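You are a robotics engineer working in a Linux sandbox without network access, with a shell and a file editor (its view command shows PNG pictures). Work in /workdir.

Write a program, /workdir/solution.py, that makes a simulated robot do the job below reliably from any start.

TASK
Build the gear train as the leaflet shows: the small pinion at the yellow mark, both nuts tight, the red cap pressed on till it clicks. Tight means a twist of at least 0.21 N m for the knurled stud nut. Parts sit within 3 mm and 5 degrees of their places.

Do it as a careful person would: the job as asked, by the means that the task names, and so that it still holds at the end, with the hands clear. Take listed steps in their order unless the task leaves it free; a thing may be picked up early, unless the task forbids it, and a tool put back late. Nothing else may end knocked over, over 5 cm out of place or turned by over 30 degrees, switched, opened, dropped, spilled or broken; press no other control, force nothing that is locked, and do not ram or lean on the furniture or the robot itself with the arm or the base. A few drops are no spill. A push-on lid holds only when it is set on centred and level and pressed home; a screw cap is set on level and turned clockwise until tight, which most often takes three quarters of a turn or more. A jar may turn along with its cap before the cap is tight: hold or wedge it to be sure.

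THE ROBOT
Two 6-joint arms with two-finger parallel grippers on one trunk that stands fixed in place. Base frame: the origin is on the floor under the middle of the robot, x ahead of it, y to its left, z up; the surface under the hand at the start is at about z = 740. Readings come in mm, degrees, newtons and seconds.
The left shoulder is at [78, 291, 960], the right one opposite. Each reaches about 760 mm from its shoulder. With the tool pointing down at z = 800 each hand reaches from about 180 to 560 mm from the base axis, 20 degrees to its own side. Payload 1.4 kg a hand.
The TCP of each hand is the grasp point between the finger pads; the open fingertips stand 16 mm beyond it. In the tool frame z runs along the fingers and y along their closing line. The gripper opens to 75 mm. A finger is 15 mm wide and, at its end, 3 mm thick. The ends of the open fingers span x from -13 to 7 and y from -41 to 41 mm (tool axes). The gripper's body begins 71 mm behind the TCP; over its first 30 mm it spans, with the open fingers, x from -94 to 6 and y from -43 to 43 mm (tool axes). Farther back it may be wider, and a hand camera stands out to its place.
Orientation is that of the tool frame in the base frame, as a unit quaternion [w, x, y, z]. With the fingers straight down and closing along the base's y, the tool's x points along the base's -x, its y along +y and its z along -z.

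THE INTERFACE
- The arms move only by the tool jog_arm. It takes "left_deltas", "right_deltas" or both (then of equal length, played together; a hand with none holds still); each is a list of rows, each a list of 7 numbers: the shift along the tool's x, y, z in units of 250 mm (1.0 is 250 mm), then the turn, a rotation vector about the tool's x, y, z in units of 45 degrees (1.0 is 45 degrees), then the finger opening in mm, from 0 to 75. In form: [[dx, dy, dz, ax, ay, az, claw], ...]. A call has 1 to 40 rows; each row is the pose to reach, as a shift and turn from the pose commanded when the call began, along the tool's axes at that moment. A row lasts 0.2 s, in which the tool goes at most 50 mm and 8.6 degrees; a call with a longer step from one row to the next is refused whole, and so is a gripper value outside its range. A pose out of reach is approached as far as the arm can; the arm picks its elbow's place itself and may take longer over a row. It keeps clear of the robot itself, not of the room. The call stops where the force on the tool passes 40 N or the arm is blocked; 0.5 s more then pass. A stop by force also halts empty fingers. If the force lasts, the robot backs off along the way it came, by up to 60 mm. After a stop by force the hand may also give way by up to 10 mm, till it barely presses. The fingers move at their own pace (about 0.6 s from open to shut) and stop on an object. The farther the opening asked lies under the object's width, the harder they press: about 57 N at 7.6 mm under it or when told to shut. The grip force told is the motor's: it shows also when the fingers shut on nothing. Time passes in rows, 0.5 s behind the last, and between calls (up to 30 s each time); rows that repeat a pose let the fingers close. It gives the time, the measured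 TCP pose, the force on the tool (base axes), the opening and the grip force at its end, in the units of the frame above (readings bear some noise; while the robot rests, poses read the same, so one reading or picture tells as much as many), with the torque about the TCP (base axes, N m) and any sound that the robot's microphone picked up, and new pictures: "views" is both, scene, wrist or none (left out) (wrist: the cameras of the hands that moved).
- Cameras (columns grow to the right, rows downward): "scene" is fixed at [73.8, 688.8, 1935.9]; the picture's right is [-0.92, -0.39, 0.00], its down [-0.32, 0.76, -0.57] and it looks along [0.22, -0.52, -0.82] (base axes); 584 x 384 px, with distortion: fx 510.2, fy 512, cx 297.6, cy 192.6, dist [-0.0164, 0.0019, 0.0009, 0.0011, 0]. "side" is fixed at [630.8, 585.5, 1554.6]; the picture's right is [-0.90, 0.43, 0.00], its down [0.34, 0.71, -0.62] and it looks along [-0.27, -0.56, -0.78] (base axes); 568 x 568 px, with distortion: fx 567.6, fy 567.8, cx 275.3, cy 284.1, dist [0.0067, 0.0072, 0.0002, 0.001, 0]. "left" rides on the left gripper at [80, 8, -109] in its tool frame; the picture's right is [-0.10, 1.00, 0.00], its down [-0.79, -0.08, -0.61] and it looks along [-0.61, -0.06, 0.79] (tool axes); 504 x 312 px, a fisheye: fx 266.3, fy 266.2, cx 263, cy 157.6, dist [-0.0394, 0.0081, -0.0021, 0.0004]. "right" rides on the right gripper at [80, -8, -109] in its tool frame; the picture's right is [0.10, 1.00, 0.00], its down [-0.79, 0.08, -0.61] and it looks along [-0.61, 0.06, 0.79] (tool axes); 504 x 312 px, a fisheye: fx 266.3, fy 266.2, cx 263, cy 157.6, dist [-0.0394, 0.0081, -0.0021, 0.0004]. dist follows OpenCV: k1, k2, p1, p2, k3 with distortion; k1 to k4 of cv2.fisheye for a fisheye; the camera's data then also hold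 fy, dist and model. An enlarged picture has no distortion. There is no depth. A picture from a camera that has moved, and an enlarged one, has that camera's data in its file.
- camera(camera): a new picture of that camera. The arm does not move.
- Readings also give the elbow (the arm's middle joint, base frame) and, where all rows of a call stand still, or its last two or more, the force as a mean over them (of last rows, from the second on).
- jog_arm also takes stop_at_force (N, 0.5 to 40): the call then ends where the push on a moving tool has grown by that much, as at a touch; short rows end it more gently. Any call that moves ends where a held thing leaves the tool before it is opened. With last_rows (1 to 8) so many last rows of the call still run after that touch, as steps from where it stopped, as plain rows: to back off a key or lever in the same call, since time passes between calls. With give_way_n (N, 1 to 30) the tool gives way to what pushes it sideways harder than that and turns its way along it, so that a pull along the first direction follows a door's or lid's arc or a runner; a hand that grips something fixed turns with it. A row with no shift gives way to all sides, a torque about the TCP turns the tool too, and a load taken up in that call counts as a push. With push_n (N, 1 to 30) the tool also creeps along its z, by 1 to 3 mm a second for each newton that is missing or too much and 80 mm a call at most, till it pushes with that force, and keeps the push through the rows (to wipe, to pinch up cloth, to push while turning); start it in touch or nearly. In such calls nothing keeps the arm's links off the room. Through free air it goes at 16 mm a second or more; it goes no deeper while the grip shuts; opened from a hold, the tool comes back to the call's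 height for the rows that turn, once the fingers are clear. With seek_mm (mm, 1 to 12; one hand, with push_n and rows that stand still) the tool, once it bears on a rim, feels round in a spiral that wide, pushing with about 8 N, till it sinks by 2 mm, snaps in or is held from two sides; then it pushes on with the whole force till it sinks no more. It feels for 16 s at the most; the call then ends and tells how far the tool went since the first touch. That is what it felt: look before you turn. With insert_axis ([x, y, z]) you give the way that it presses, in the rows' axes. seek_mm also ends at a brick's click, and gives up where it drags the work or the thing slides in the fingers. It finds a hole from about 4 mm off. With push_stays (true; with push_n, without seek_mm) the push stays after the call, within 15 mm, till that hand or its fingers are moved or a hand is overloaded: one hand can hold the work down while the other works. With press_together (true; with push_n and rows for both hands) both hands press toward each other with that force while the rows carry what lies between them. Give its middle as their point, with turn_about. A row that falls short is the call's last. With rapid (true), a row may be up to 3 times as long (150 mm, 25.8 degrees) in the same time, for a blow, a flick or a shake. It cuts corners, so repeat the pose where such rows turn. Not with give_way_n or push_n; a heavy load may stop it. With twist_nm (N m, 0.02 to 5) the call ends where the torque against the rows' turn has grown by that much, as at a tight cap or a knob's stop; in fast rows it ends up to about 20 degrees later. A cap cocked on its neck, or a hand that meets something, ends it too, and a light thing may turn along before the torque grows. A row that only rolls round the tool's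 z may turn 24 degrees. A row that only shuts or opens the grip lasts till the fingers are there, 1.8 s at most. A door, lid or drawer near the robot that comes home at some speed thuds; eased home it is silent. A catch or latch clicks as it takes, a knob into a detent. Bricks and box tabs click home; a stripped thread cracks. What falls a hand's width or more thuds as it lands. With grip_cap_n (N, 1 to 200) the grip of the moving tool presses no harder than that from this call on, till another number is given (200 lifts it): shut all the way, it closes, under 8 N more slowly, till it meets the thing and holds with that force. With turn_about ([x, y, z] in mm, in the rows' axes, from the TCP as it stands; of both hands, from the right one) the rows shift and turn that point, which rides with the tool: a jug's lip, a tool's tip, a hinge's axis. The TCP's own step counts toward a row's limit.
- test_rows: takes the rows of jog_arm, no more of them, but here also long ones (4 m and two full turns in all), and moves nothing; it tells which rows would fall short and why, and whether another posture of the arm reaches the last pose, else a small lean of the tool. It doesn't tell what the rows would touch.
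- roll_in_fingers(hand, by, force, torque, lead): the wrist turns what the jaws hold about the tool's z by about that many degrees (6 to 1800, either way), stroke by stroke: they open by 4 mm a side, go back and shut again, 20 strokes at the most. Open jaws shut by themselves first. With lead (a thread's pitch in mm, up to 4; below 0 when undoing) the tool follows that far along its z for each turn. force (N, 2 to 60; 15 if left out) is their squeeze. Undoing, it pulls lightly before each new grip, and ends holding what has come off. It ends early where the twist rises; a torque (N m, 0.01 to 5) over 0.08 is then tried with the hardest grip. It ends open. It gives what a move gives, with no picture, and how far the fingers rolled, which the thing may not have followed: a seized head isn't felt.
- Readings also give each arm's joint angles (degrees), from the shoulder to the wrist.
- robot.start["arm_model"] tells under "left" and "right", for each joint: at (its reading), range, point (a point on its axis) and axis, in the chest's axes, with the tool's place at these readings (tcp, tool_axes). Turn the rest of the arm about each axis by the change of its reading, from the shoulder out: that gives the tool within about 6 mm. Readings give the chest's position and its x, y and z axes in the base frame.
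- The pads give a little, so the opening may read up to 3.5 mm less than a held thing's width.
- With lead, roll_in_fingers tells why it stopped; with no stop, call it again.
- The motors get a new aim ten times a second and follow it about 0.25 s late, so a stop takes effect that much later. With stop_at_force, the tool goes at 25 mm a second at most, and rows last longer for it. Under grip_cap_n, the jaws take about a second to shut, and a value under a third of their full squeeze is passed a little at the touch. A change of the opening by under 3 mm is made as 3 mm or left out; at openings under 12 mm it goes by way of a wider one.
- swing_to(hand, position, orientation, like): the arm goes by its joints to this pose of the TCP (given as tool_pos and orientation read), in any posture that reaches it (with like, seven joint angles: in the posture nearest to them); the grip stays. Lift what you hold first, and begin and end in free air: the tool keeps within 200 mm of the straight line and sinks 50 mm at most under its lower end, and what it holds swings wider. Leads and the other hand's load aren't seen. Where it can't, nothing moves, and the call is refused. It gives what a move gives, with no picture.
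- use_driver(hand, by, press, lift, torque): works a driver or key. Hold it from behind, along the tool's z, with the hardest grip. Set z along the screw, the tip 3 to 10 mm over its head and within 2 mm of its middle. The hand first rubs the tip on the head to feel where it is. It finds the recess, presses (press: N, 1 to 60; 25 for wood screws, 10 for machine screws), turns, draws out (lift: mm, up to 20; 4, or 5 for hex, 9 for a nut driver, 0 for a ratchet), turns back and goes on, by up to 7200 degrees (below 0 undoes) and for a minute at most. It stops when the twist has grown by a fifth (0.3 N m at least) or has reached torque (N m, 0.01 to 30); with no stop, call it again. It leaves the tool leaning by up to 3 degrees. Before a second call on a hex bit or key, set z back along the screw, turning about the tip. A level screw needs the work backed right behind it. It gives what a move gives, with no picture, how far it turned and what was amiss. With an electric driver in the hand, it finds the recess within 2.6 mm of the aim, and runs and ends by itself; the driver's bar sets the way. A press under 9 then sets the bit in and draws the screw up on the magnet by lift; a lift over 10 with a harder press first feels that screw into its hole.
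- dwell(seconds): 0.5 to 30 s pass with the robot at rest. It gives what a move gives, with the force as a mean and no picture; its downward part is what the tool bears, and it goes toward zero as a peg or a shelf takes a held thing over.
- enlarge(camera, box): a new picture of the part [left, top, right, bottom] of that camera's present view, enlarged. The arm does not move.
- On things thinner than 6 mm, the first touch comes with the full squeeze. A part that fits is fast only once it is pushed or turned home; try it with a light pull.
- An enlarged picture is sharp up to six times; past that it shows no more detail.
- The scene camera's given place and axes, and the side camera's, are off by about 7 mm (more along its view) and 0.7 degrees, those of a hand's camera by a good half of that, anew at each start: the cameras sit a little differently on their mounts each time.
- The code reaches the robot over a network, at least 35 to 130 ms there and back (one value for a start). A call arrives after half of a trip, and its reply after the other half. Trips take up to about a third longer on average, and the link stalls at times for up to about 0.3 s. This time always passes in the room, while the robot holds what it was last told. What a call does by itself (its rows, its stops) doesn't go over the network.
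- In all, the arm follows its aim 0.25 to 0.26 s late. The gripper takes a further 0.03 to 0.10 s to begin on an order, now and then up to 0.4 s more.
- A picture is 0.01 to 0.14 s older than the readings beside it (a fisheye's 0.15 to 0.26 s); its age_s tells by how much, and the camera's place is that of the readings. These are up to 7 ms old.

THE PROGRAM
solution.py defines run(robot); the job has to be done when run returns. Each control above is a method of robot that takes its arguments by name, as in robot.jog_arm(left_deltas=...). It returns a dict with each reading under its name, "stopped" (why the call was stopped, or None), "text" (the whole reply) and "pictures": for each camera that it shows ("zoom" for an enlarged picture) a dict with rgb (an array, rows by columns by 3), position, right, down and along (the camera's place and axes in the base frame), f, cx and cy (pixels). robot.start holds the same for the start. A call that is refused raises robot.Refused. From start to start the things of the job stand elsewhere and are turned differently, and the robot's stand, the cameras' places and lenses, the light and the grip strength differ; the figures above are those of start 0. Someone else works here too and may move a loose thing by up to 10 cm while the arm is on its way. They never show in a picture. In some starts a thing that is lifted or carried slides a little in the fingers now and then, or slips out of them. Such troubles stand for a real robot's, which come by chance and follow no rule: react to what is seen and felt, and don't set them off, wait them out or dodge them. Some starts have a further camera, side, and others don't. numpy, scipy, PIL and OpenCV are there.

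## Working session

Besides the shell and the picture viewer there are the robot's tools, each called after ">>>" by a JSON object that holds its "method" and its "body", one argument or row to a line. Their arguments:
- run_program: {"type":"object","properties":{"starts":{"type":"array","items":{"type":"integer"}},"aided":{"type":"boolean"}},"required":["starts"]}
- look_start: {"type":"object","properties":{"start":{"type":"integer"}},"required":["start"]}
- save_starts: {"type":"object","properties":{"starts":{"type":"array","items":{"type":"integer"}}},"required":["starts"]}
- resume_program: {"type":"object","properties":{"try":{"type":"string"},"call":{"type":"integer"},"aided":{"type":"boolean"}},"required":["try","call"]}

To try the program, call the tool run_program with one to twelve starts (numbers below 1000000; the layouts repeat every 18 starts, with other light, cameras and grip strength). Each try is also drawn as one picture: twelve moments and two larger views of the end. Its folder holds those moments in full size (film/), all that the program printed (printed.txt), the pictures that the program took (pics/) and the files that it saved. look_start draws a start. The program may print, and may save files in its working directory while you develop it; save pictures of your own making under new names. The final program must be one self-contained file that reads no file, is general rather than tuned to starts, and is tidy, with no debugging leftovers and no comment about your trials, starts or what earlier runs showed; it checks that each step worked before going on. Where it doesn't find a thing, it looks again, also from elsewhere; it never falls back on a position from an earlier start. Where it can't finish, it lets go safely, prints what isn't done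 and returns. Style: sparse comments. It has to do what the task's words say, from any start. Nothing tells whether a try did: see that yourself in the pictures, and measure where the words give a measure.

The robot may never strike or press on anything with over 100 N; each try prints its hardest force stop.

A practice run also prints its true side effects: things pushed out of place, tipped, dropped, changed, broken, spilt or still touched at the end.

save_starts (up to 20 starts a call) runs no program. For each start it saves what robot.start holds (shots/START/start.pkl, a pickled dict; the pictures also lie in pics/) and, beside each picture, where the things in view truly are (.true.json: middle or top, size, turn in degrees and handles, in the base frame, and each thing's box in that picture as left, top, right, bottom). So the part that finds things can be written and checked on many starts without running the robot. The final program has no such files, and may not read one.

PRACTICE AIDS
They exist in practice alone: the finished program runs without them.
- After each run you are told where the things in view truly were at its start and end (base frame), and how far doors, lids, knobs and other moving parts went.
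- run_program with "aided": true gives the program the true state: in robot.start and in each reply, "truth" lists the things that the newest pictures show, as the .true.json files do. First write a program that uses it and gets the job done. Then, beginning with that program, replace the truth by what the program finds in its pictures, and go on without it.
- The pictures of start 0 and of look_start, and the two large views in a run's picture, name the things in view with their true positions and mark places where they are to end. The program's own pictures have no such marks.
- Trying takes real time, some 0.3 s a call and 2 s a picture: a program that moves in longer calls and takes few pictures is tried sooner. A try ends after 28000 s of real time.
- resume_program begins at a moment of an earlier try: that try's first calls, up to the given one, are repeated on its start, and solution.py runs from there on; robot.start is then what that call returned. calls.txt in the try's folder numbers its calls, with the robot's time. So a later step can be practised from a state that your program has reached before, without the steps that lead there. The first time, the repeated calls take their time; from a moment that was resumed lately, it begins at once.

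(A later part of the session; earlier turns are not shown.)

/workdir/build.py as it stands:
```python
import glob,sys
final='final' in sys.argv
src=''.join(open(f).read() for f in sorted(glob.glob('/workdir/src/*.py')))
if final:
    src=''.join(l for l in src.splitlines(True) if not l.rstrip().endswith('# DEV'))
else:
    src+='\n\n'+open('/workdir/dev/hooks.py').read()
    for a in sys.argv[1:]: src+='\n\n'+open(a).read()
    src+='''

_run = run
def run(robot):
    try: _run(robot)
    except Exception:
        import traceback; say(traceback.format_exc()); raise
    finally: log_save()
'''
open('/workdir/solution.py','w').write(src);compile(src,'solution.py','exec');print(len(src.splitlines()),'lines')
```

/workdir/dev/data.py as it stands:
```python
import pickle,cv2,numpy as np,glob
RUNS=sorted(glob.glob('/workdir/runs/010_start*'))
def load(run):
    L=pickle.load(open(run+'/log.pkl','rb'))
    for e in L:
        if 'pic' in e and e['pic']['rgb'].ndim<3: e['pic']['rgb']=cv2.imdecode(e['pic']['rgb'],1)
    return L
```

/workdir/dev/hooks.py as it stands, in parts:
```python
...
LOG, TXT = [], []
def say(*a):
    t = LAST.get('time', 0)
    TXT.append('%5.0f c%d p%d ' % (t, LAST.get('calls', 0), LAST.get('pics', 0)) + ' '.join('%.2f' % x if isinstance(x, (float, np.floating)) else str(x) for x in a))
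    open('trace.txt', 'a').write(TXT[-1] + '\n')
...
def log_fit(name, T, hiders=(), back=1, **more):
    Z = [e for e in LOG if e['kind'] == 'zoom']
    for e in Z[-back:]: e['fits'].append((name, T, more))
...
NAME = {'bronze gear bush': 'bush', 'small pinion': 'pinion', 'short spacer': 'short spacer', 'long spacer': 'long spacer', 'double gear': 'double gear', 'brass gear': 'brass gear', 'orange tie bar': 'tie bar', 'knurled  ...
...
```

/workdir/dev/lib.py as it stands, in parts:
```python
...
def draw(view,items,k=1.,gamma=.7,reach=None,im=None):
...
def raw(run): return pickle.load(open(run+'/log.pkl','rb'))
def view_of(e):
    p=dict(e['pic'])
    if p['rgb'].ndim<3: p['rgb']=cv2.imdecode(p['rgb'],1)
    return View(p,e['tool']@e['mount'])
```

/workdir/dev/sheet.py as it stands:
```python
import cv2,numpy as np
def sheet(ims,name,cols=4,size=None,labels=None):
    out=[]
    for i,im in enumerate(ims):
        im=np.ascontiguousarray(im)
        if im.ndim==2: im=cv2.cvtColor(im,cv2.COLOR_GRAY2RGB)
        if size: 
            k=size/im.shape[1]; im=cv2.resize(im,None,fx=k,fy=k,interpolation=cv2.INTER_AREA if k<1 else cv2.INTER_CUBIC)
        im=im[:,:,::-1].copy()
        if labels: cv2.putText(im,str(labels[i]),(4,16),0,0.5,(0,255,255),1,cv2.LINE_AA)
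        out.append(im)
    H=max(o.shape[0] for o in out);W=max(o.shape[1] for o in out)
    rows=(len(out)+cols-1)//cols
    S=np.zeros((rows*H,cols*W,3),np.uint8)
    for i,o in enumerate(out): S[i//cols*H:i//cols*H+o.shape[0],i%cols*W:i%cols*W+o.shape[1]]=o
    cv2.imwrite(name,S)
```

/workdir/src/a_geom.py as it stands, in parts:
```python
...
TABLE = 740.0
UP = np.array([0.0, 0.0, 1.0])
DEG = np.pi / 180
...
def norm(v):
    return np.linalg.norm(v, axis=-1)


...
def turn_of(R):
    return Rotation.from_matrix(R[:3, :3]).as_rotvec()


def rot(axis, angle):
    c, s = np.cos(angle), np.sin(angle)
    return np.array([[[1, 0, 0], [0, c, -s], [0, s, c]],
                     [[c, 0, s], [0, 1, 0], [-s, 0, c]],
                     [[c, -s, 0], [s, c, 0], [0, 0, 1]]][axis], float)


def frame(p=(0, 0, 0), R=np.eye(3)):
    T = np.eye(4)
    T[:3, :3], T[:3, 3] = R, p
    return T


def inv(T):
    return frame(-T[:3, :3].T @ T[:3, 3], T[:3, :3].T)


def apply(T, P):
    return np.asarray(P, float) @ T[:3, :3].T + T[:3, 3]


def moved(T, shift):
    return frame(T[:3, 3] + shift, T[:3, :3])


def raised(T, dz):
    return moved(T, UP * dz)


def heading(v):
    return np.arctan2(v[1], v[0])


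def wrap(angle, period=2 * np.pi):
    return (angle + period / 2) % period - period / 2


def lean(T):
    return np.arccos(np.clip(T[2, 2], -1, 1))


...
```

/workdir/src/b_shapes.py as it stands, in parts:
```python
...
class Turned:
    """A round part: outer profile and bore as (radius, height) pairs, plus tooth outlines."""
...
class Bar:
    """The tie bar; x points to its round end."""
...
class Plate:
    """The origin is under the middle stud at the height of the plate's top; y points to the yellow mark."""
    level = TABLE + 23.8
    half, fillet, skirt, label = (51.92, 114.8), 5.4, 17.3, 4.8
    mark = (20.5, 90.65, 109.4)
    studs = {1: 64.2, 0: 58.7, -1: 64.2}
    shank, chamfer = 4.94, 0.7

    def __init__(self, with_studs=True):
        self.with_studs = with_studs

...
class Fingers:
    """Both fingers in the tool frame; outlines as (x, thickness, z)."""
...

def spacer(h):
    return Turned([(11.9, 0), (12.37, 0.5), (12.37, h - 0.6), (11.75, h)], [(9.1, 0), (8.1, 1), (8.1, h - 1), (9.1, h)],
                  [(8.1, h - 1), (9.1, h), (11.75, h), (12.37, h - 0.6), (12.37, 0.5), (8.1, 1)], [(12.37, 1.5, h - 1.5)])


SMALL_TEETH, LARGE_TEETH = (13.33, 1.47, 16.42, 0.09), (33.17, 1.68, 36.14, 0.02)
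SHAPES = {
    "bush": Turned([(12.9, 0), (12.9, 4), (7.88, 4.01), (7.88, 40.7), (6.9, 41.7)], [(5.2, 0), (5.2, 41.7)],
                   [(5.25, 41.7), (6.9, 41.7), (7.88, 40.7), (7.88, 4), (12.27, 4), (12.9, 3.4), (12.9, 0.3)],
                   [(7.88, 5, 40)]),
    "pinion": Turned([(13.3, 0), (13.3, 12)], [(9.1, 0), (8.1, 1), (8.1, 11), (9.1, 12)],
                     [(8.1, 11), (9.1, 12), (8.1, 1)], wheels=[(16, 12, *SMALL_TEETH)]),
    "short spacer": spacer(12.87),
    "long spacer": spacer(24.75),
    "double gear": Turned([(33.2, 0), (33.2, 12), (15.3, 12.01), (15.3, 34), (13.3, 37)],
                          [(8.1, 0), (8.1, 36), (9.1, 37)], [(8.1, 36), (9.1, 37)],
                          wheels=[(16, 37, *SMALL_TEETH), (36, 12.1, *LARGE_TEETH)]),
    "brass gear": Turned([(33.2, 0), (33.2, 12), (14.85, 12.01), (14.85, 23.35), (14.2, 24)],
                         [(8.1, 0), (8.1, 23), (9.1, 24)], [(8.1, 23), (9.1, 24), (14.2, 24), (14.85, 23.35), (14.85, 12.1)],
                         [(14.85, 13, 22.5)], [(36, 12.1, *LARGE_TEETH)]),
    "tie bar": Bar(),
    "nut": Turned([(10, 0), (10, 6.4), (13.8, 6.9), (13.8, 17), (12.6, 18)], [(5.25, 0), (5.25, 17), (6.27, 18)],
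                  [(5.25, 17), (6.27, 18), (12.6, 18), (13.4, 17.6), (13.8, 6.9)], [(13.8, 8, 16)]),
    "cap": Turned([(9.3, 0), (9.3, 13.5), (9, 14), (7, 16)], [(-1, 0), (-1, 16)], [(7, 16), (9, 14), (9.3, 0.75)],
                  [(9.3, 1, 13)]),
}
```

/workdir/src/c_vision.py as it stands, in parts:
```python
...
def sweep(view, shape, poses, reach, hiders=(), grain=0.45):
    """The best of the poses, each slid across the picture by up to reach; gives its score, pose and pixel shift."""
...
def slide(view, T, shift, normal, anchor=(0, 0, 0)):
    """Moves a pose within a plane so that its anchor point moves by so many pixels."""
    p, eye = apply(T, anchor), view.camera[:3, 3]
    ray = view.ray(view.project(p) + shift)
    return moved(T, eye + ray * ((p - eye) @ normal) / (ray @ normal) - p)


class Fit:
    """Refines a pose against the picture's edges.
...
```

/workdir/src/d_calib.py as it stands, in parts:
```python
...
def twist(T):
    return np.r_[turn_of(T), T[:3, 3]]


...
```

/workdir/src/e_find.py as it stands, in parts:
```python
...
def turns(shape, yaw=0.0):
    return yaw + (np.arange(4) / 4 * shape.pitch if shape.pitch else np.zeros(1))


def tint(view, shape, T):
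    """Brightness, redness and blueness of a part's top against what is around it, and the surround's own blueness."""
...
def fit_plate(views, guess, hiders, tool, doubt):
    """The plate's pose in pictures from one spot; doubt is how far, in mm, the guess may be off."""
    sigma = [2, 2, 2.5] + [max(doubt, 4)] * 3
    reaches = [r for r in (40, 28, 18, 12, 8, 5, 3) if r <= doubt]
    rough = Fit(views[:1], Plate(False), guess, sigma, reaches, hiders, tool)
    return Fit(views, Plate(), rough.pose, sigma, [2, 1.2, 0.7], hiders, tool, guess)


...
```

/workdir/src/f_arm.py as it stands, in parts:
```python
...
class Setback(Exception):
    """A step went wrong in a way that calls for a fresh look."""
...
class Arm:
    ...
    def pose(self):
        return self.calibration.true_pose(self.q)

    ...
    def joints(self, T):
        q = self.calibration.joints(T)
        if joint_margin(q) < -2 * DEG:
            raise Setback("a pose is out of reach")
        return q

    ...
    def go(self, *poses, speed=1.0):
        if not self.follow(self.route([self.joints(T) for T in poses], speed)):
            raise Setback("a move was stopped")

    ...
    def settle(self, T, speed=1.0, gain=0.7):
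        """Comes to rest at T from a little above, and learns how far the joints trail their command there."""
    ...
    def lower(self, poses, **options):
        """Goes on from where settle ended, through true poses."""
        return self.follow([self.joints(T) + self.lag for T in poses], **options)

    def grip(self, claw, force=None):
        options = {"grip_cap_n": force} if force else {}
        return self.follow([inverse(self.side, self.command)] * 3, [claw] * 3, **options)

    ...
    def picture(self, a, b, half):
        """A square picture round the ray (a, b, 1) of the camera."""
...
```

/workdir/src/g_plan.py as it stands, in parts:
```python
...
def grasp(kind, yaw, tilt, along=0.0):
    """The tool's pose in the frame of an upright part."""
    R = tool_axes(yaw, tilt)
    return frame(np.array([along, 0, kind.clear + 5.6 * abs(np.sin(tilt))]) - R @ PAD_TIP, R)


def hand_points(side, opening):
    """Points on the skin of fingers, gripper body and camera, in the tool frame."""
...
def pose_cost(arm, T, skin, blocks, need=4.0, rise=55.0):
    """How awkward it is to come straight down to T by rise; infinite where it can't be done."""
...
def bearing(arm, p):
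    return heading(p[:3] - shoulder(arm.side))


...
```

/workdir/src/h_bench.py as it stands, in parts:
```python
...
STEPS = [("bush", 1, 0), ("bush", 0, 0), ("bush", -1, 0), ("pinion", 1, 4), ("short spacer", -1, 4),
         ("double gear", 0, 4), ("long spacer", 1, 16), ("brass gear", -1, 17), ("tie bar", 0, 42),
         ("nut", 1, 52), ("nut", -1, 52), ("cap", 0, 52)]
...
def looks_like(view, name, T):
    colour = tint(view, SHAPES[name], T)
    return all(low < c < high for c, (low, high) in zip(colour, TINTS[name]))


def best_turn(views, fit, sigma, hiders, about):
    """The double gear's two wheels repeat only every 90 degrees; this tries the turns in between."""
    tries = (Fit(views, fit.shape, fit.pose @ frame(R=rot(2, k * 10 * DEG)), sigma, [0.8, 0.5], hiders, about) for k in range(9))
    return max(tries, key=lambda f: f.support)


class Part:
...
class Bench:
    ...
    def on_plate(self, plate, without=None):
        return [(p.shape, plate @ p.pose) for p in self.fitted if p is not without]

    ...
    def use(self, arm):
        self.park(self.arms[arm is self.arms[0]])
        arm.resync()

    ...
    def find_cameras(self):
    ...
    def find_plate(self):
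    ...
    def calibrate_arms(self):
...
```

```bash
cd /workdir && cat > src/i_job.py <<'E'


# ---------------------------------------------------------------- handling

def gap(kind, extra):
    return min(kind.width + extra, 75.0)


def upright(T):
    return frame(T[:3, 3], rot(2, heading(T[:, 0])))


class Job(Bench):
    def grasp_options(self, arm, part, at, tilt, opening, blocks, yaws=None):
        """Costs and tool poses for holding the part where it stands at 'at'."""
        if yaws is None:
            yaws = bearing(arm, at[:, 3]) + np.arange(-90, 91, 11.25) * DEG
            if part.name in ("pinion", "double gear"):
                yaws += wrap(heading(at[:, 0]) + 11.25 * DEG - yaws, 22.5 * DEG)
        skin = hand_points(arm.side, opening)
        poses = [frame(at[:3, 3]) @ grasp(part.kind, yaw, tilt) for yaw in yaws]
        return min(((pose_cost(arm, T, skin, blocks), T) for T in poses), key=lambda o: o[0])

    def plan(self, part, goal, tilts=range(0, 35, 5)):
        """The easiest way to carry a part to a goal pose: cost, arm, and the tool's poses at both ends."""
        blocks, best = self.blocks(part), (np.inf,)
        for arm in self.arms:
            for tilt in tilts:
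                for flip in (0, np.pi) if part.name == "tie bar" else (None,):
                    yaws = [None if flip is None else [heading(T[:, 0]) + flip] for T in (part.pose, goal)]
                    cost, pick = self.grasp_options(arm, part, part.pose, tilt * DEG, gap(part.kind, 22), blocks, yaws[0])
                    if cost < best[0]:
                        more, place = self.grasp_options(arm, part, goal, tilt * DEG, gap(part.kind, 10), blocks, yaws[1])
                        best = min(best, (cost + 1.5 * more + ((tilt - 15) / 12) ** 2, arm, pick, place), key=lambda b: b[0])
        return best

    def fit_standing(self, view, name, guess, hiders, reach):
        """Fits an upright part near a guess; gives the sweep's score and the fit."""
        shape, yaw = SHAPES[name], heading(guess[:, 0])
        yaws = [yaw + a * DEG + f for a in range(-6, 7, 2) for f in (0, np.pi)] if name == "tie bar" else turns(shape, yaw)
        score, T, shift = sweep(view, shape, [frame(guess[:3, 3] + UP * dz, rot(2, a)) for a in yaws for dz in (-3, 0, 3)], reach, hiders)
        T = slide(view, T, shift, UP, UP * shape.height * 0.7)
        sigma = [0.7, 0.7, 10 if shape.period else 0.01, 20, 20, 2.5]
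        prior = frame([*T[:2, 3], guess[2, 3]], T[:3, :3])
        fit = Fit([view], shape, T, sigma, [2, 1.2, 0.8, 0.5][name != "tie bar":], hiders, prior=prior)
        return score, best_turn([view], fit, sigma, hiders, frame(fit.pose[:3, 3])) if name == "double gear" else fit

    def see_loose(self, arm, part):
        view = arm.view(part.place + UP * part.shape.height / 2, part.shape.radius + 28)
        hiders = [arm.fingers] + [(p.shape, p.pose) for p in self.loose if p is not part and norm(p.place - part.place) < 100]
        score, fit = self.fit_standing(view, part.name, frame([*part.place[:2], TABLE], upright(part.pose)[:3, :3]), hiders, 16)
        log_fit(part.name, fit.pose, score=score, support=fit.support, what="loose")  # DEV
        say("loose", part.name, score, fit.support, (fit.pose - part.pose)[:3, 3], fit.pose[2, 3] - TABLE, tint(view, part.shape, fit.pose)[:3])  # DEV
        if score < 0.12 or fit.support < 0.45 or not looks_like(view, part.name, fit.pose):
            raise Setback(f"the {part.name} is not where it was seen")
        return upright(fit.pose)

    def pick(self, arm, part, T):
        """Takes a loose part; gives its pose in the hand."""
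        self.use(arm)
        arm.claw, rise = gap(part.kind, 22), 52 - part.kind.clear
        for _ in range(3):
            arm.settle(raised(T, rise))
            before, part.pose = part.pose, self.see_loose(arm, part)
            spin = wrap(heading(part.pose[:, 0]) - heading(before[:, 0]), {"tie bar": np.pi, "pinion": 22.5 * DEG, "double gear": 22.5 * DEG}.get(part.name, 1e-9))
            T = frame(part.place, rot(2, spin)) @ inv(frame(before[:3, 3])) @ T
            if norm(part.place - before[:3, 3]) < 10:
                break
        if norm((raised(T, rise) - arm.pose)[:2, 3]) > 1.0 or abs(spin) > 2 * DEG:
            arm.settle(raised(T, rise))
        arm.lower([raised(T, rise * s) for s in (0.9, 0.72, 0.5, 0.3, 0.15, 0.05, 0, 0)])
        say("at grasp", twist(inv(T) @ arm.pose)[3:], arm.force)  # DEV
        held = inv(arm.pose) @ part.pose
        arm.grip(0, part.kind.squeeze)
        say("gripped", arm.opening, arm.reply[arm.name + "_grasp_force"])  # DEV
        if abs(arm.opening - part.kind.width) > 5:
            raise Setback(f"the {part.name} was missed")
        held[1, 3] = 0
        return held

    def see_held(self, arm, part, held):
        """Measures anew how the part lies in the hand; gives that pose and the picture."""
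        shape, guess, tool = part.shape, arm.pose @ held, arm.pose
        view = arm.view(apply(guess, UP * (shape.height / 2 - 4)), max(shape.radius, shape.height / 2) + 14)
        hiders = [arm.fingers]
        spins = turns(shape) if shape.pitch else np.zeros(1)
        poses = [moved(guess, tool[:3, 2] * d) @ frame(R=rot(2, a)) for a in wrap(spins, shape.pitch or 1) for d in (-2, 0, 2)]
        score, T, shift = sweep(view, shape, poses, 8, hiders)
        T = slide(view, T, shift, view.camera[:3, 2], UP * shape.height * 0.6)
        about = frame(apply(T, UP * shape.height / 2), np.c_[np.cross(tool[:3, 1], T[:3, 2]), tool[:3, 1], T[:3, 2]])
        about[:3, :3] = Rotation.from_matrix(about[:3, :3]).as_matrix()
        sigma = [0.7, 2.5, 8 if shape.pitch else 1.5 if shape.period else 0.01, 4, 2, 4]
        fit = Fit([view], shape, T, sigma, [2, 1.2, 0.8, 0.5, 0.4], hiders, about)
        new = inv(tool) @ fit.pose
        log_fit(part.name, fit.pose, score=score, support=fit.support, what="held")  # DEV
        say("held", part.name, score, fit.support, (new - held)[:3, 3], turn_of(new @ inv(held)) / DEG, arm.opening)  # DEV
        if score < 0.1 or fit.support < 0.4:
            raise Setback(f"the {part.name} does not lie in the hand as it should")
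        return new, view

    def see_plate(self, arm, hiders=(), close=(), guess=None):
        """The plate's pose as this hand sees it from here."""
        guess = self.plate if guess is None else guess
        view = arm.view(apply(guess, UP * 10), 135)
        fit = fit_plate([view, *close], guess, [arm.fingers, *hiders] + self.on_plate(guess), arm.pose, 8)
        log_fit("plate", fit.pose, back=1 + len(close), support=fit.support)  # DEV
        say("plate", fit.support, fit.count, (fit.pose - guess)[:3, 3], turn_of(fit.pose @ inv(guess)) / DEG)  # DEV
        if fit.support < 0.45 or fit.count < 60:
            raise Setback("the plate is not where it was seen")
        return fit.pose

    def line_up(self, arm, part, held, seat, T, hover):
        """Brings the held part to hover over its seat; gives the tool's pose at the seat, the hold and the plate."""
        plate, spin = self.plate, heading((T @ held)[:, 0]) if part.name != "tie bar" else None
        def over(plate, held):
            goal = plate @ seat
            if part.name != "tie bar":
                tilt = rot(2, -heading((T @ held)[:, 0]))
                goal = goal @ frame(R=rot(2, heading((inv(goal) @ T @ held)[:, 0])))
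            return goal @ inv(held)
        for attempt in range(6):
            target = over(plate, held)
            arm.settle(moved(target, plate[:3, 2] * hover))
            if abs(arm.opening - part.kind.width) > 5:
                raise Setback(f"the {part.name} slipped out of the hand")
            held, close = self.see_held(arm, part, held)
            plate = self.see_plate(arm, [(part.shape, arm.pose @ held)], [close], plate)
            off = inv(plate @ seat) @ arm.pose @ held
            say("off", off[:3, 3] - UP * hover, off[:2, 2] / DEG, heading(off[:, 0]) / DEG, "miss", twist(inv(moved(target, plate[:3, 2] * hover)) @ arm.pose)[3:], arm.lag / DEG)  # DEV
            if norm(off[:2, 3]) < 0.5 + 0.15 * attempt and lean(off) < 1.5 * DEG and abs(off[2, 3] - hover) < 3:
                break
        return over(plate, held), held, plate
E
cat > dev/x2.py <<'E'
def quick(robot):
    b = Job(robot); truth = robot.start['truth']
    LOG.append(dict(kind='start', truth=truth))
    b.find_cameras(); b.find_plate(); b.calibrate_arms()
    C = [t['centre'] for t in truth if 'quad' in t['name']][0]; G = frame([*b.plate[:2, 3], 0], b.plate[:3, :3]) @ inv(frame([*C[:2], 0]))
    b.loose = [Part(NAME[t['name']], G @ frame([*t['centre'][:2], TABLE], rot(2, t['yaw'] * DEG))) for t in truth if t['name'] in NAME]
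    return b

def run(robot):
    b = quick(robot)
    for name, stud, z in STEPS[:8]:
        seat = frame([0, 52 * stud, z], rot(2, -90 * DEG))
        opts = [(b.plan(p, b.plate @ seat), p) for p in b.loose if p.name == name]
        pl, part = min(opts, key=lambda o: o[0][0])
        if not np.isfinite(pl[0]): print('no plan', name); break
        cost, arm, pick, place = pl
        say('PLAN', name, cost, arm.name, np.degrees(arm.joints(pick)), np.degrees(arm.joints(place)), np.arccos(-pick[2, 2]) / DEG)
        held = b.pick(arm, part, pick); b.loose.remove(part)
        hover = Plate.studs[stud] + 5 - z
        T, held, plate = b.line_up(arm, part, held, seat, place, hover)
        hs = [hover - 3, hover - 6, hover - 9, hover - 12, hover - 18]; hs += list(np.arange(hs[-1] - 8, 5, -8)) + [3, 0, -3, -6]
        last = hover; ok = True
        for h in hs:
            arm.lower([moved(T, plate[:3, 2] * (last + (h - last) * s)) for s in (.5, 1, 1)]); last = h
            off = inv(plate @ seat) @ arm.pose @ held
            say('  down %.0f' % h, off[:3, 3] - UP * h, off[:2, 2] / DEG, arm.force)
            if off[2, 3] - h > 10: ok = False; break
        held2, close = b.see_held(arm, part, held); plate2 = b.see_plate(arm, [(part.shape, arm.pose @ held2)], [close], plate)
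        off = inv(plate2 @ seat) @ arm.pose @ held2; say('SEATED', name, off[:3, 3], off[:2, 2] / DEG)
        print(name, ok, off[:3, 3])
        arm.lower([moved(T, plate[:3, 2] * off[2, 3])] * 2)
        arm.grip(gap(part.kind, 10))
        arm.go(raised(arm.pose, 60))
        part.pose = frame(seat[:3, 3], upright(off @ seat)[:3, :3]); b.fitted.append(part)
        if not ok: break
E
python build.py dev/x2.py
```

```text
1250 lines
```

>>> {"method": "run_program", "body": {
  "starts": [19,23,25,30],
  "aided": true
}}

```text
start 19: the program crashed; ended at 196 s after 112 calls; force stops 0; side effects: none; picture: runs/013_start19/film.png
truly, at the start (base frame, mm): bronze gear bush middle [243.0, 338.0, 761.0], turned -56.0 degrees; bronze gear bush middle [254.0, 77.0, 761.0], turned -40.0 degrees; bronze gear bush middle [253.0, 285.0, 761.0], turned 18.0 degrees; small pinion middle [338.0, 226.0, 746.0], turned 132.0 degrees; short spacer middle [450.0, 16.0, 746.0], turned -11.0 degrees; long spacer middle [461.0, 121.0, 752.0], turned 171.0 degrees; double gear middle [294.0, -203.0, 758.0], turned -141.0 degrees; brass gear middle [291.0, -344.0, 752.0], turned -7.0 degrees; orange tie bar middle [398.0, -276.0, 745.0], turned -87.0 degrees; knurled stud nut middle [507.0, 161.0, 749.0], turned -91.0 degrees; knurled stud nut middle [416.0, 237.0, 749.0], turned 2.0 degrees; red dust cap middle [471.0, -198.0, 748.0], turned -13.0 degrees; green gear quadrant middle [355.0, 0.0, 784.0], turned -90.0 degrees
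truly, at the end (base frame, mm): bronze gear bush middle [216.0, 263.0, 761.0], turned -59.0 degrees; bronze gear bush middle [355.0, 52.0, 783.0], turned -53.0 degrees; bronze gear bush middle [355.0, 0.0, 783.0], turned 24.0 degrees; small pinion middle [338.0, 226.0, 746.0], turned 132.0 degrees; short spacer middle [450.0, 16.0, 746.0], turned -11.0 degrees; long spacer middle [461.0, 121.0, 752.0], turned 171.0 degrees; double gear middle [294.0, -203.0, 758.0], turned -141.0 degrees; brass gear middle [291.0, -344.0, 752.0], turned -7.0 degrees; orange tie bar middle [398.0, -276.0, 745.0], turned -87.0 degrees; knurled stud nut middle [507.0, 161.0, 749.0], turned -91.0 degrees; knurled stud nut middle [416.0, 237.0, 749.0], turned 2.0 degrees; red dust cap middle [471.0, -198.0, 748.0], turned -13.0 degrees; green gear quadrant middle [355.0, 0.0, 784.0], turned -90.0 degrees; leaflet middle [600.0, -97.0, 873.0], turned -90.0 degrees
bush True [ 1.24 -0.93  1.31]
bush True [-0.88 -0.88  1.42]
Traceback (most recent call last):
  File "solution.py", line 1247, in run
    try: _run(robot)
         ~~~~^^^^^^^
  File "solution.py", line 1225, in run
    held = b.pick(arm, part, pick); b.loose.remove(part)
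  File "solution.py", line 1110, in pick
    before, part.pose = part.pose, self.see_loose(arm, part)
                                   ~~~~~~~~~~~~~~^^^^^^^^^^^
  File "solution.py", line 1101, in see_loose
    raise Setback(f"the {part.name} is not where it was seen")
<run_path>.Setback: the bush is not where it was seen

start 23: the program ran to its end; ended at 249 s after 144 calls; force stops 0; side effects: none; picture: runs/013_start23/film.png
truly, at the start (base frame, mm): bronze gear bush middle [256.0, 78.0, 761.0], turned -109.0 degrees; bronze gear bush middle [257.0, 370.0, 761.0], turned 12.0 degrees; bronze gear bush middle [416.0, 450.0, 761.0], turned 21.0 degrees; small pinion middle [257.0, 158.0, 746.0], turned -83.0 degrees; short spacer middle [343.0, 244.0, 746.0], turned 66.0 degrees; long spacer middle [449.0, 116.0, 752.0], turned 9.0 degrees; double gear middle [257.0, -238.0, 758.0], turned 8.0 degrees; brass gear middle [245.0, -384.0, 752.0], turned -88.0 degrees; orange tie bar middle [482.0, -88.0, 745.0], turned -126.0 degrees; knurled stud nut middle [448.0, 172.0, 749.0], turned 112.0 degrees; knurled stud nut middle [418.0, 245.0, 749.0], turned -113.0 degrees; red dust cap middle [436.0, -201.0, 748.0], turned 133.0 degrees; green gear quadrant middle [355.0, 0.0, 784.0], turned -90.0 degrees
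truly, at the end (base frame, mm): bronze gear bush middle [355.0, 0.0, 783.0], turned -126.0 degrees; bronze gear bush middle [355.0, -52.0, 783.0], turned -103.0 degrees; bronze gear bush middle [355.0, 52.0, 783.0], turned -43.0 degrees; small pinion middle [355.0, 54.0, 807.0], turned -92.0 degrees; short spacer middle [343.0, 244.0, 746.0], turned 66.0 degrees; long spacer middle [449.0, 116.0, 752.0], turned 9.0 degrees; double gear middle [257.0, -238.0, 758.0], turned 8.0 degrees; brass gear middle [245.0, -384.0, 752.0], turned -88.0 degrees; orange tie bar middle [482.0, -88.0, 745.0], turned -126.0 degrees; knurled stud nut middle [448.0, 172.0, 749.0], turned 112.0 degrees; knurled stud nut middle [418.0, 245.0, 749.0], turned -113.0 degrees; red dust cap middle [436.0, -201.0, 748.0], turned 133.0 degrees; green gear quadrant middle [355.0, 0.0, 784.0], turned -90.0 degrees; leaflet middle [706.0, 20.0, 873.0], turned -100.0 degrees
bush True [-1.14 -1.08  1.39]
bush True [ 0.87 -1.04  1.45]
bush True [-0.75 -0.34  1.09]
pinion False [-1.05 -0.86 38.7 ]

start 25: the program ran to its end; ended at 254 s after 151 calls; force stops 0; side effects: none; picture: runs/013_start25/film.png
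truly, at the start (base frame, mm): bronze gear bush middle [291.0, 208.0, 761.0], turned 48.0 degrees; bronze gear bush middle [499.0, -26.0, 761.0], turned 132.0 degrees; bronze gear bush middle [345.0, 110.0, 761.0], turned -41.0 degrees; small pinion middle [456.0, 137.0, 746.0], turned -122.0 degrees; short spacer middle [471.0, 331.0, 746.0], turned -138.0 degrees; long spacer middle [263.0, 102.0, 752.0], turned -54.0 degrees; double gear middle [358.0, -267.0, 758.0], turned 170.0 degrees; brass gear middle [315.0, -385.0, 752.0], turned -135.0 degrees; orange tie bar middle [472.0, -270.0, 745.0], turned 71.0 degrees; knurled stud nut middle [519.0, 208.0, 749.0], turned 149.0 degrees; knurled stud nut middle [547.0, 292.0, 749.0], turned -76.0 degrees; red dust cap middle [468.0, -400.0, 748.0], turned -1.0 degrees; green gear quadrant middle [405.0, -50.0, 784.0], turned -90.0 degrees; leaflet middle [685.0, -61.0, 873.0], turned -91.0 degrees
truly, at the end (base frame, mm): bronze gear bush middle [405.0, -102.0, 783.0], turned 14.0 degrees; bronze gear bush middle [405.0, -50.0, 783.0], turned 123.0 degrees; bronze gear bush middle [405.0, 2.0, 783.0], turned -48.0 degrees; small pinion middle [406.0, 2.0, 806.0], turned -156.0 degrees; short spacer middle [471.0, 331.0, 746.0], turned -138.0 degrees; long spacer middle [263.0, 102.0, 752.0], turned -54.0 degrees; double gear middle [358.0, -267.0, 758.0], turned 170.0 degrees; brass gear middle [315.0, -385.0, 752.0], turned -135.0 degrees; orange tie bar middle [472.0, -270.0, 745.0], turned 71.0 degrees; knurled stud nut middle [519.0, 208.0, 749.0], turned 149.0 degrees; knurled stud nut middle [547.0, 292.0, 749.0], turned -76.0 degrees; red dust cap middle [468.0, -400.0, 748.0], turned -1.0 degrees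; green gear quadrant middle [405.0, -50.0, 784.0], turned -90.0 degrees; leaflet middle [685.0, -61.0, 873.0], turned -91.0 degrees
bush True [-1.18 -1.09  1.55]
bush True [-1.01 -0.92  1.67]
bush True [ 1.31 -1.83  1.92]
pinion False [-0.6   0.81 37.83]

start 30: the program ran to its end; ended at 253 s after 156 calls; force stops 0; side effects: none; picture: runs/013_start30/film.png
truly, at the start (base frame, mm): bronze gear bush middle [564.0, 97.0, 761.0], turned 170.0 degrees; bronze gear bush middle [400.0, 381.0, 761.0], turned -96.0 degrees; bronze gear bush middle [352.0, 297.0, 761.0], turned -155.0 degrees; small pinion middle [351.0, 210.0, 746.0], turned -48.0 degrees; short spacer middle [617.0, 328.0, 746.0], turned -137.0 degrees; long spacer middle [511.0, 200.0, 752.0], turned -46.0 degrees; double gear middle [373.0, -235.0, 758.0], turned 90.0 degrees; brass gear middle [430.0, -368.0, 752.0], turned 159.0 degrees; orange tie bar middle [527.0, -202.0, 745.0], turned 90.0 degrees; knurled stud nut middle [599.0, 191.0, 749.0], turned 132.0 degrees; knurled stud nut middle [505.0, 352.0, 749.0], turned -17.0 degrees; red dust cap middle [596.0, -167.0, 748.0], turned -116.0 degrees; green gear quadrant middle [455.0, 50.0, 784.0], turned -90.0 degrees
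truly, at the end (base frame, mm): bronze gear bush middle [455.0, 102.0, 783.0], turned 167.0 degrees; bronze gear bush middle [455.0, -2.0, 783.0], turned -143.0 degrees; bronze gear bush middle [455.0, 50.0, 783.0], turned 172.0 degrees; small pinion middle [455.0, 102.0, 772.0], turned -44.0 degrees; short spacer middle [617.0, 328.0, 746.0], turned -137.0 degrees; long spacer middle [511.0, 200.0, 752.0], turned -46.0 degrees; double gear middle [373.0, -235.0, 758.0], turned 90.0 degrees; brass gear middle [430.0, -368.0, 752.0], turned 159.0 degrees; orange tie bar middle [527.0, -202.0, 745.0], turned 90.0 degrees; knurled stud nut middle [599.0, 191.0, 749.0], turned 132.0 degrees; knurled stud nut middle [505.0, 352.0, 749.0], turned -17.0 degrees; red dust cap middle [596.0, -167.0, 748.0], turned -116.0 degrees; green gear quadrant middle [455.0, 50.0, 784.0], turned -90.0 degrees; leaflet middle [762.0, 128.0, 873.0], turned -91.0 degrees
bush True [-0.69 -1.25  1.4 ]
bush True [-0.81 -1.15  1.48]
bush True [-0.81 -0.98  1.28]
pinion False [-0.74  1.39 38.43]
```

```bash
cd /workdir && sed -n '14,200p' runs/013_start23/trace.txt | cut -c1-210
```

```text
   60 c26 p12 PLAN bush 1.23 left [ 23.93  30.96 115.43  13.88   1.49  -0.08] [-39.39  27.2  114.12  18.69   2.2   -0.33] 20.00
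   70 c29 p13 loose bush 0.26 0.92 [1.81 0.26 2.68] 2.68 [-0.41  0.18 -0.39]
   75 c31 p13 at grasp [ 0.23  0.49 -0.36] [-0.3  0.2  0.3]
   77 c32 p13 gripped 15.70 10.00
   84 c34 p14 held bush 0.24 0.97 [-1.86  0.05 -2.27] [ 0.02 -0.69 -0.01] 15.70
   84 c35 p15 plate 0.70 609 [ 0.12 -0.19 -0.41] [-0.06  0.79 -0.17]
   84 c35 p15 off [-1.84 -2.23  0.11] [-0.12 -0.79] 47.85 miss [4.04 0.03 1.79] [ 0.2   0.52  0.06 -0.31  0.42  0.28]
   88 c37 p16 held bush 0.25 0.98 [-0.01 -0.01  0.05] [ 0.01 -0.02 -0.  ] 15.70
   88 c38 p17 plate 0.77 623 [0.35 0.03 0.07] [-0.03 -0.59  0.07]
   88 c38 p17 off [0.27 0.71 1.34] [0.14 0.44] 47.67 miss [-1.29  0.35 -1.08] [ 0.27  0.58  0.23 -0.53  0.57  0.28]
   90 c40 p18 held bush 0.25 0.97 [0.   0.01 0.01] [-0.01  0.03  0.  ] 15.70
   90 c41 p19 plate 0.76 603 [-0.22 -0.06 -0.07] [-0.06  0.1  -0.03]
   90 c41 p19 off [-0.  -0.3 -0.7] [0.11 0.02] 47.68 miss [ 0.52 -0.33  0.67] [ 0.28  0.51  0.19 -0.49  0.52  0.26]
   92 c42 p19   down 66 [0.17 0.16 0.3 ] [0.13 0.13] [-0.5  0.1  0. ]
   93 c43 p19   down 63 [-0.75 -0.68  0.51] [0.24 0.11] [-0.8  0.3  0.5]
   94 c44 p19   down 60 [-0.89 -0.65  0.22] [0.24 0.11] [ 0.8 -0.3  0.2]
   95 c45 p19   down 57 [-0.82 -0.62  0.93] [0.24 0.11] [-0.9  0.3 -0.1]
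   97 c46 p19   down 51 [-0.99 -0.66  0.65] [0.25 0.11] [-0.3 -0.9  0.2]
   98 c47 p19   down 43 [-1.09 -0.77  0.88] [0.25 0.11] [-0.2 -0.1  1. ]
   99 c48 p19   down 35 [-1.18 -0.59  1.01] [0.25 0.11] [ 0.5 -0.7  0.7]
  100 c49 p19   down 27 [-1.13 -0.89  0.63] [0.19 0.24] [ 0.  -1.2  0.2]
  101 c50 p19   down 19 [-0.93 -1.01  1.06] [0.2  0.26] [-0.4  0.2  0.1]
  102 c51 p19   down 11 [-0.89 -1.06  1.3 ] [0.16 0.14] [-0.3 -0.1  0.2]
  104 c52 p19   down 3 [-0.89 -1.06  0.74] [0.14 0.14] [-0.6  0.6  0.6]
  105 c53 p19   down 0 [-1.02 -0.84  1.35] [0.14 0.15] [-0.9  0.1  2.6]
  106 c54 p19   down -3 [-0.92 -0.93  4.25] [0.14 0.14] [-1.2 -0.9  3.9]
  107 c55 p19   down -6 [-0.82 -0.93  6.95] [0.14 0.14] [-1.1  1.1  6.4]
  107 c56 p20 held bush 0.22 0.92 [ 0.01  0.05 -0.13] [-0.06 -0.19  0.02] 15.70
  107 c57 p21 plate 0.85 352 [ 0.16 -0.25 -0.38] [ 0.07 -0.19  0.04]
  107 c57 p21 SEATED bush [-1.14 -1.08  1.39] [-0.01  0.15]
  111 c60 p21 PLAN bush 1.24 right [ 64.14  35.34 106.13  14.27  -1.35   2.88] [ 46.68  30.91 107.31  17.67  -1.3    2.83] 20.00
  123 c63 p22 loose bush 0.27 0.93 [-1.23 -1.09  2.63] 2.63 [-0.28  0.16 -0.33]
  128 c65 p22 at grasp [-0.09  0.41 -1.03] [0.5 0.5 1.4]
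  131 c66 p22 gripped 15.40 16.00
  136 c68 p23 held bush 0.25 0.95 [-1.05  0.08 -1.78] [-0.03 -0.38  0.01] 15.40
  136 c69 p24 plate 0.75 515 [-0.29  0.26 -0.8 ] [0.24 0.11 0.24]
  136 c69 p24 off [ 0.14 -0.33  2.06] [-0.13  0.09] -36.38 miss [0.67 0.3  0.54] [ 0.28  0.51  0.49 -0.49  0.5   0.4 ]
  137 c70 p24   down 61 [ 1.   -0.68 -0.82] [-0.24  0.04] [-0.5  0.9  0.6]
  138 c71 p24   down 58 [ 0.46 -0.85 -0.64] [-0.24  0.04] [ 0.  -0.5 -0.6]
  140 c72 p24   down 55 [ 0.62 -1.02 -0.13] [-0.28  0.15] [0.5 0.9 1.4]
  141 c73 p24   down 52 [ 0.75 -0.92  0.26] [-0.28  0.15] [1.  0.6 0.9]
  142 c74 p24   down 46 [ 1.13 -1.16 -0.53] [-0.37  0.1 ] [0.5 0.3 0.3]
  143 c75 p24   down 38 [ 0.86 -0.95 -0.46] [-0.37  0.1 ] [ 0.1  0.5 -0.3]
  144 c76 p24   down 30 [ 0.99 -1.03 -0.89] [-0.38  0.11] [0.6 0.3 0. ]
  146 c77 p24   down 22 [ 1.31 -1.12 -1.11] [-0.38  0.11] [ 0.6 -0.5  0. ]
  147 c78 p24   down 14 [ 1.34 -1.18 -0.52] [-0.42  0.21] [0.  0.2 0. ]
  148 c79 p24   down 6 [ 1.33 -1.05 -0.44] [-0.49  0.06] [ 0.7 -0.2  0.6]
  149 c80 p24   down 3 [ 1.38 -1.14 -0.85] [-0.49  0.06] [-0.3  0.3  0.6]
  150 c81 p24   down 0 [ 1.3  -0.95  1.04] [-0.49  0.06] [-0.7 -0.7  3. ]
  151 c82 p24   down -3 [ 1.4  -0.75  3.74] [-0.49  0.06] [ 0.3 -1.1  5.4]
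  152 c83 p24   down -6 [ 1.31 -0.94  6.54] [-0.49  0.06] [-0.4 -1.6  6. ]
  152 c84 p25 held bush 0.22 0.91 [ 0.09 -0.05 -0.21] [ 0.08 -0.03 -0.03] 15.40
  152 c85 p26 plate 0.74 326 [ 0.02 -0.58 -0.74] [-0.21 -0.06 -0.26]
  152 c85 p26 SEATED bush [ 0.87 -1.04  1.45] [-0.32  0.05]
  156 c88 p26 PLAN bush 1.89 left [ 23.21   8.09 148.86  16.13  -5.4  -42.17] [-49.44  49.66  73.8   46.35   2.24  -0.29] 10.00
  167 c91 p27 loose bush 0.29 0.92 [2.68 0.93 1.99] 1.99 [-0.67  0.19 -0.4 ]
  170 c92 p27 at grasp [-0.26  0.2  -0.75] [ 0.5 -0.6  0.9]
  172 c93 p27 gripped 15.50 9.90
  182 c96 p28 held bush 0.25 0.94 [-0.1   0.07 -1.28] [-0.05 -0.66  0.01] 15.50
  182 c97 p29 plate 0.77 375 [0.37 0.1  0.15] [-0.22  0.21  0.02]
  182 c97 p29 off [-0.83 -0.02  1.09] [-0.27 -0.58] -12.91 miss [ 0.31  0.86 -0.21] [ 0.15  0.61  0.3  -0.49  0.48  0.33]
  185 c99 p30 held bush 0.26 0.91 [-0.08 -0.01  0.28] [-0.06  0.07  0.01] 15.50
  185 c100 p31 plate 0.77 370 [-0.19 -0.19  0.  ] [-0.02 -0.08 -0.03]
  185 c100 p31 off [-0.13  0.57 -0.54] [0.1 0. ] -13.26 miss [-0.07  0.22  0.28] [ 0.16  0.64  0.21 -0.38  0.51  0.23]
  186 c101 p31   down 66 [-0.18  0.48  0.06] [0.1 0. ] [ 0.6 -0.7  0.4]
  187 c102 p31   down 63 [-0.9  -0.61 -0.64] [0.2  0.21] [ 0.6 -0.3  0.1]
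  188 c103 p31   down 60 [-0.64 -0.38  0.47] [0.04 0.15] [0.5 0.5 0. ]
  190 c104 p31   down 57 [-0.4  -0.53  1.25] [0.09 0.26] [-0.3  0.2  0.5]
  191 c105 p31   down 51 [-0.52 -0.39  0.76] [0.09 0.26] [-1.5 -0.3  0.7]
  192 c106 p31   down 43 [-0.57 -0.21  0.38] [-0.06  0.2 ] [ 0.1 -0.3  0.9]
  193 c107 p31   down 35 [-0.81 -0.78 -0.02] [0.09 0.26] [-0.9 -0.9  0.9]
  195 c108 p31   down 27 [-0.82 -0.34  1.19] [0.1  0.26] [ 0.3 -1.1  0.2]
  196 c109 p31   down 19 [-0.65 -0.48  1.2 ] [0.1  0.26] [ 1.3 -0.2 -0.4]
  197 c110 p31   down 11 [-0.68 -0.53  1.41] [0.1  0.26] [-0.4  0.4  0.1]
  198 c111 p31   down 3 [-0.46 -0.51  0.71] [-0.    0.31] [-0.3 -0.1  1. ]
  199 c112 p31   down 0 [-0.6  -0.59  1.22] [-0.    0.31] [ 0.2 -0.8  1.6]
  200 c113 p31   down -3 [-0.51 -0.59  4.12] [-0.    0.31] [-0.1  0.1  2.8]
  202 c114 p31   down -6 [-0.41 -0.78  6.92] [-0.01  0.31] [ 0.  -0.7  4.6]
  202 c115 p32 held bush 0.22 0.90 [ 0.05  0.   -0.03] [ 0.01  0.08 -0.  ] 15.50
  202 c116 p33 plate 0.64 313 [-0.44 -0.29 -0.16] [-0.    0.29 -0.05]
  202 c116 p33 SEATED bush [-0.75 -0.34  1.09] [0.06 0.08]
  206 c119 p33 PLAN pinion 1.94 right [68.1  55.56 71.81 33.37 -0.06  7.75] [51.17 43.62 87.78 29.51 -2.58 -1.85] 15.00
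  219 c122 p34 loose pinion 0.27 0.95 [-2.31 -0.73  1.84] 1.84 [ 0.2  -0.18  0.28]
  224 c124 p34 at grasp [-1.62  0.39 -2.19] [-0.5 -0.4  1. ]
  227 c125 p34 gripped 34.60 17.00
  233 c127 p35 held pinion 0.20 0.98 [-3.47  0.08 -4.26] [-0.04 -0.19  0.16] 34.60
  233 c128 p36 plate 0.81 468 [-0.69  0.43 -1.35] [0.31 0.07 0.13]
  233 c128 p36 off [-1.56  2.3   6.89] [-0.07 -0.13] -0.16 miss [-0.38 -0.28 -0.73] [ 0.3   0.74  0.21 -0.27  0.43  0.31]
  236 c130 p37 held pinion 0.22 0.98 [ 0.08  0.   -0.08] [-0.05  0.04 -0.02] 34.60
  236 c131 p38 plate 0.79 368 [-0.28  0.12  0.01] [0.07 0.16 0.03]
  236 c131 p38 off [0.09 0.44 0.39] [ 0.07 -0.12] -0.24 miss [-0.24 -0.13 -0.33] [ 0.35  0.81  0.15 -0.19  0.49  0.33]
  237 c132 p38   down 62 [ 0.99 -1.23 -2.08] [-0.56  0.33] [-0.5 -0.1 -1. ]
  238 c133 p38   down 59 [ 0.18 -0.82 -0.73] [-0.41  0.28] [ 0.7  0.  -0.4]
  239 c134 p38   down 56 [ 0.57 -1.17 -0.21] [-0.52  0.22] [-0.7 -1.2  0.7]
  240 c135 p38   down 53 [ 0.35 -1.05 -1.32] [-0.52  0.22] [-0.3  0.3 -1.1]
  242 c136 p38   down 47 [ 0.25 -1.22 -0.54] [-0.52  0.22] [ 0.8 -0.4  0.5]
  243 c137 p38   down 39 [-0.04 -1.08 -0.39] [-0.37  0.17] [-0.2  0.2  0.7]
  244 c138 p38   down 31 [-0.2  -0.95  7.12] [-0.49  0.11] [ 0.  -0.1  4.4]
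  245 c139 p38   down 23 [-0.99 -0.33 13.55] [-0.32 -0.2 ] [-0.1  0.7  8.2]
  245 c140 p39 held pinion 0.12 0.88 [ 0.2  -0.01 -0.48] [ 0.34  2.98 -0.24] 34.60
  245 c141 p40 plate 0.66 361 [ 0.39 -0.57 -1.23] [-0.33 -0.25 -0.16]
  245 c141 p40 SEATED pinion [-1.05 -0.86 38.7 ] [-2.68  1.38]
```

```bash
cd /workdir && python - <<'E'
import json
print([t for t in json.load(open('/workdir/shots/0/pics/000_scene.true.json'))['things'] if 'quad' in t['name'] or 'nut' in t['name'] or 'cap' in t['name']])
s=open('src/b_shapes.py').read()
i=s.index('def spacer(h):')
s=s[:i]+'''def spacer(h):
    return Turned([(12, 0), (12.5, 0.5), (12.5, h - 0.6), (11.9, h)], [(9.2, 0), (8.2, 1), (8.2, h - 1), (9.2, h)],
                  [(8.2, h - 1), (9.2, h), (11.87, h), (12.5, h - 0.6), (12.5, 0.5), (8.2, 1)], [(12.5, 1.5, h - 1.5)])


SMALL_TEETH, LARGE_TEETH = (13.5, 1.49, 16.6, 0.09), (33.5, 1.7, 36.5, 0.02)
SHAPES = {
    "bush": Turned([(13, 0), (13, 4), (7.95, 4.01), (7.95, 41), (6.95, 42)], [(5.25, 0), (5.25, 42)],
                   [(5.3, 42), (6.95, 42), (7.95, 41), (7.95, 4), (12.4, 4), (13, 3.4), (13, 0.3)], [(7.95, 5, 40)]),
    "pinion": Turned([(13.5, 0), (13.5, 12)], [(9.2, 0), (8.2, 1), (8.2, 11), (9.2, 12)],
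                     [(8.2, 11), (9.2, 12), (8.2, 1)], wheels=[(16, 12, *SMALL_TEETH)]),
    "short spacer": spacer(13),
    "long spacer": spacer(25),
    "double gear": Turned([(33.5, 0), (33.5, 12), (15.5, 12.01), (15.5, 34), (13.5, 37)],
                          [(8.2, 0), (8.2, 36), (9.2, 37)], [(8.2, 36), (9.2, 37)],
                          wheels=[(16, 37, *SMALL_TEETH), (36, 12, *LARGE_TEETH)]),
    "brass gear": Turned([(33.5, 0), (33.5, 12), (15, 12.01), (15, 23.35), (14.35, 24)],
                         [(8.2, 0), (8.2, 23), (9.2, 24)], [(8.2, 23), (9.2, 24), (14.35, 24), (15, 23.35), (15, 12)],
                         [(15, 13, 22.5)], [(36, 12, *LARGE_TEETH)]),
    "tie bar": Bar(),
    "nut": Turned([(10, 0), (10, 6.4), (13.95, 6.9), (13.95, 17), (12.7, 18)], [(5.3, 0), (5.3, 17), (6.33, 18)],
                  [(5.3, 17), (6.33, 18), (12.73, 18), (13.53, 17.6), (13.95, 6.9)], [(13.95, 8, 16)]),
    "cap": Turned([(9.4, 0), (9.4, 13.5), (9.1, 14), (7.1, 16)], [(-1, 0), (-1, 16)], [(7.07, 16), (9.1, 14), (9.4, 0.75)],
                  [(9.4, 1, 13)]),
}
'''
s=s.replace("level = TABLE + 23.8","level = TABLE + 22")
open('src/b_shapes.py','w').write(s)
E
cat > dev/show.py <<'E'
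from lib import *
run=sys.argv[1];L=raw(run if '/' in run else '/workdir/runs/'+run);Z={e['n']:e for e in L if e['kind']=='zoom'}
ims=[];ns=[int(a) for a in sys.argv[2:] if a.isdigit()]
for n in ns:
    e=Z[n];v=view_of(e);items=[(Plate() if f[0]=='plate' else SHAPES[f[0]],f[1]) for f in e['fits']]
    ims.append(draw(v,[] if 'raw' in sys.argv else [(s,T,[(Fingers(e['opening']),e['tool'])]+[i for i in items if i[0] is not s]) for s,T in items],1.25 if len(ns)<7 else .9))
sheet(ims,'/workdir/pics/a.png',3 if len(ns)<7 else 4,labels=ns)
E
python dev/show.py 013_start23 20 21 34 37 38 39
```

```text
[{'name': 'knurled stud nut', 'centre': [444.0, 195.0, 749.0], 'size': [28.0, 28.0, 18.0], 'yaw': -113.0, 'tilt': 0, 'foot_top_z': [740.0, 758.0], 'box': [235, 259, 246, 271]}, {'name': 'knurled stud nut', 'centre': [398.0, 139.0, 749.0], 'size': [28.0, 28.0, 18.0], 'yaw': 160.0, 'tilt': 0, 'foot_top_z': [740.0, 758.0], 'box': [260, 247, 271, 258]}, {'name': 'red dust cap', 'centre': [503.0, -255.0, 748.0], 'size': [19.0, 19.0, 16.0], 'yaw': -89.0, 'tilt': 0, 'foot_top_z': [740.0, 756.0]}, {'name': 'green gear quadrant', 'centre': [405.0, -50.0, 784.0], 'size': [230.0, 104.0, 88.0], 'yaw': -90.0, 'tilt': 0, 'foot_top_z': [740.0, 828.0], 'box': [258, 195, 313, 233]}]
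```

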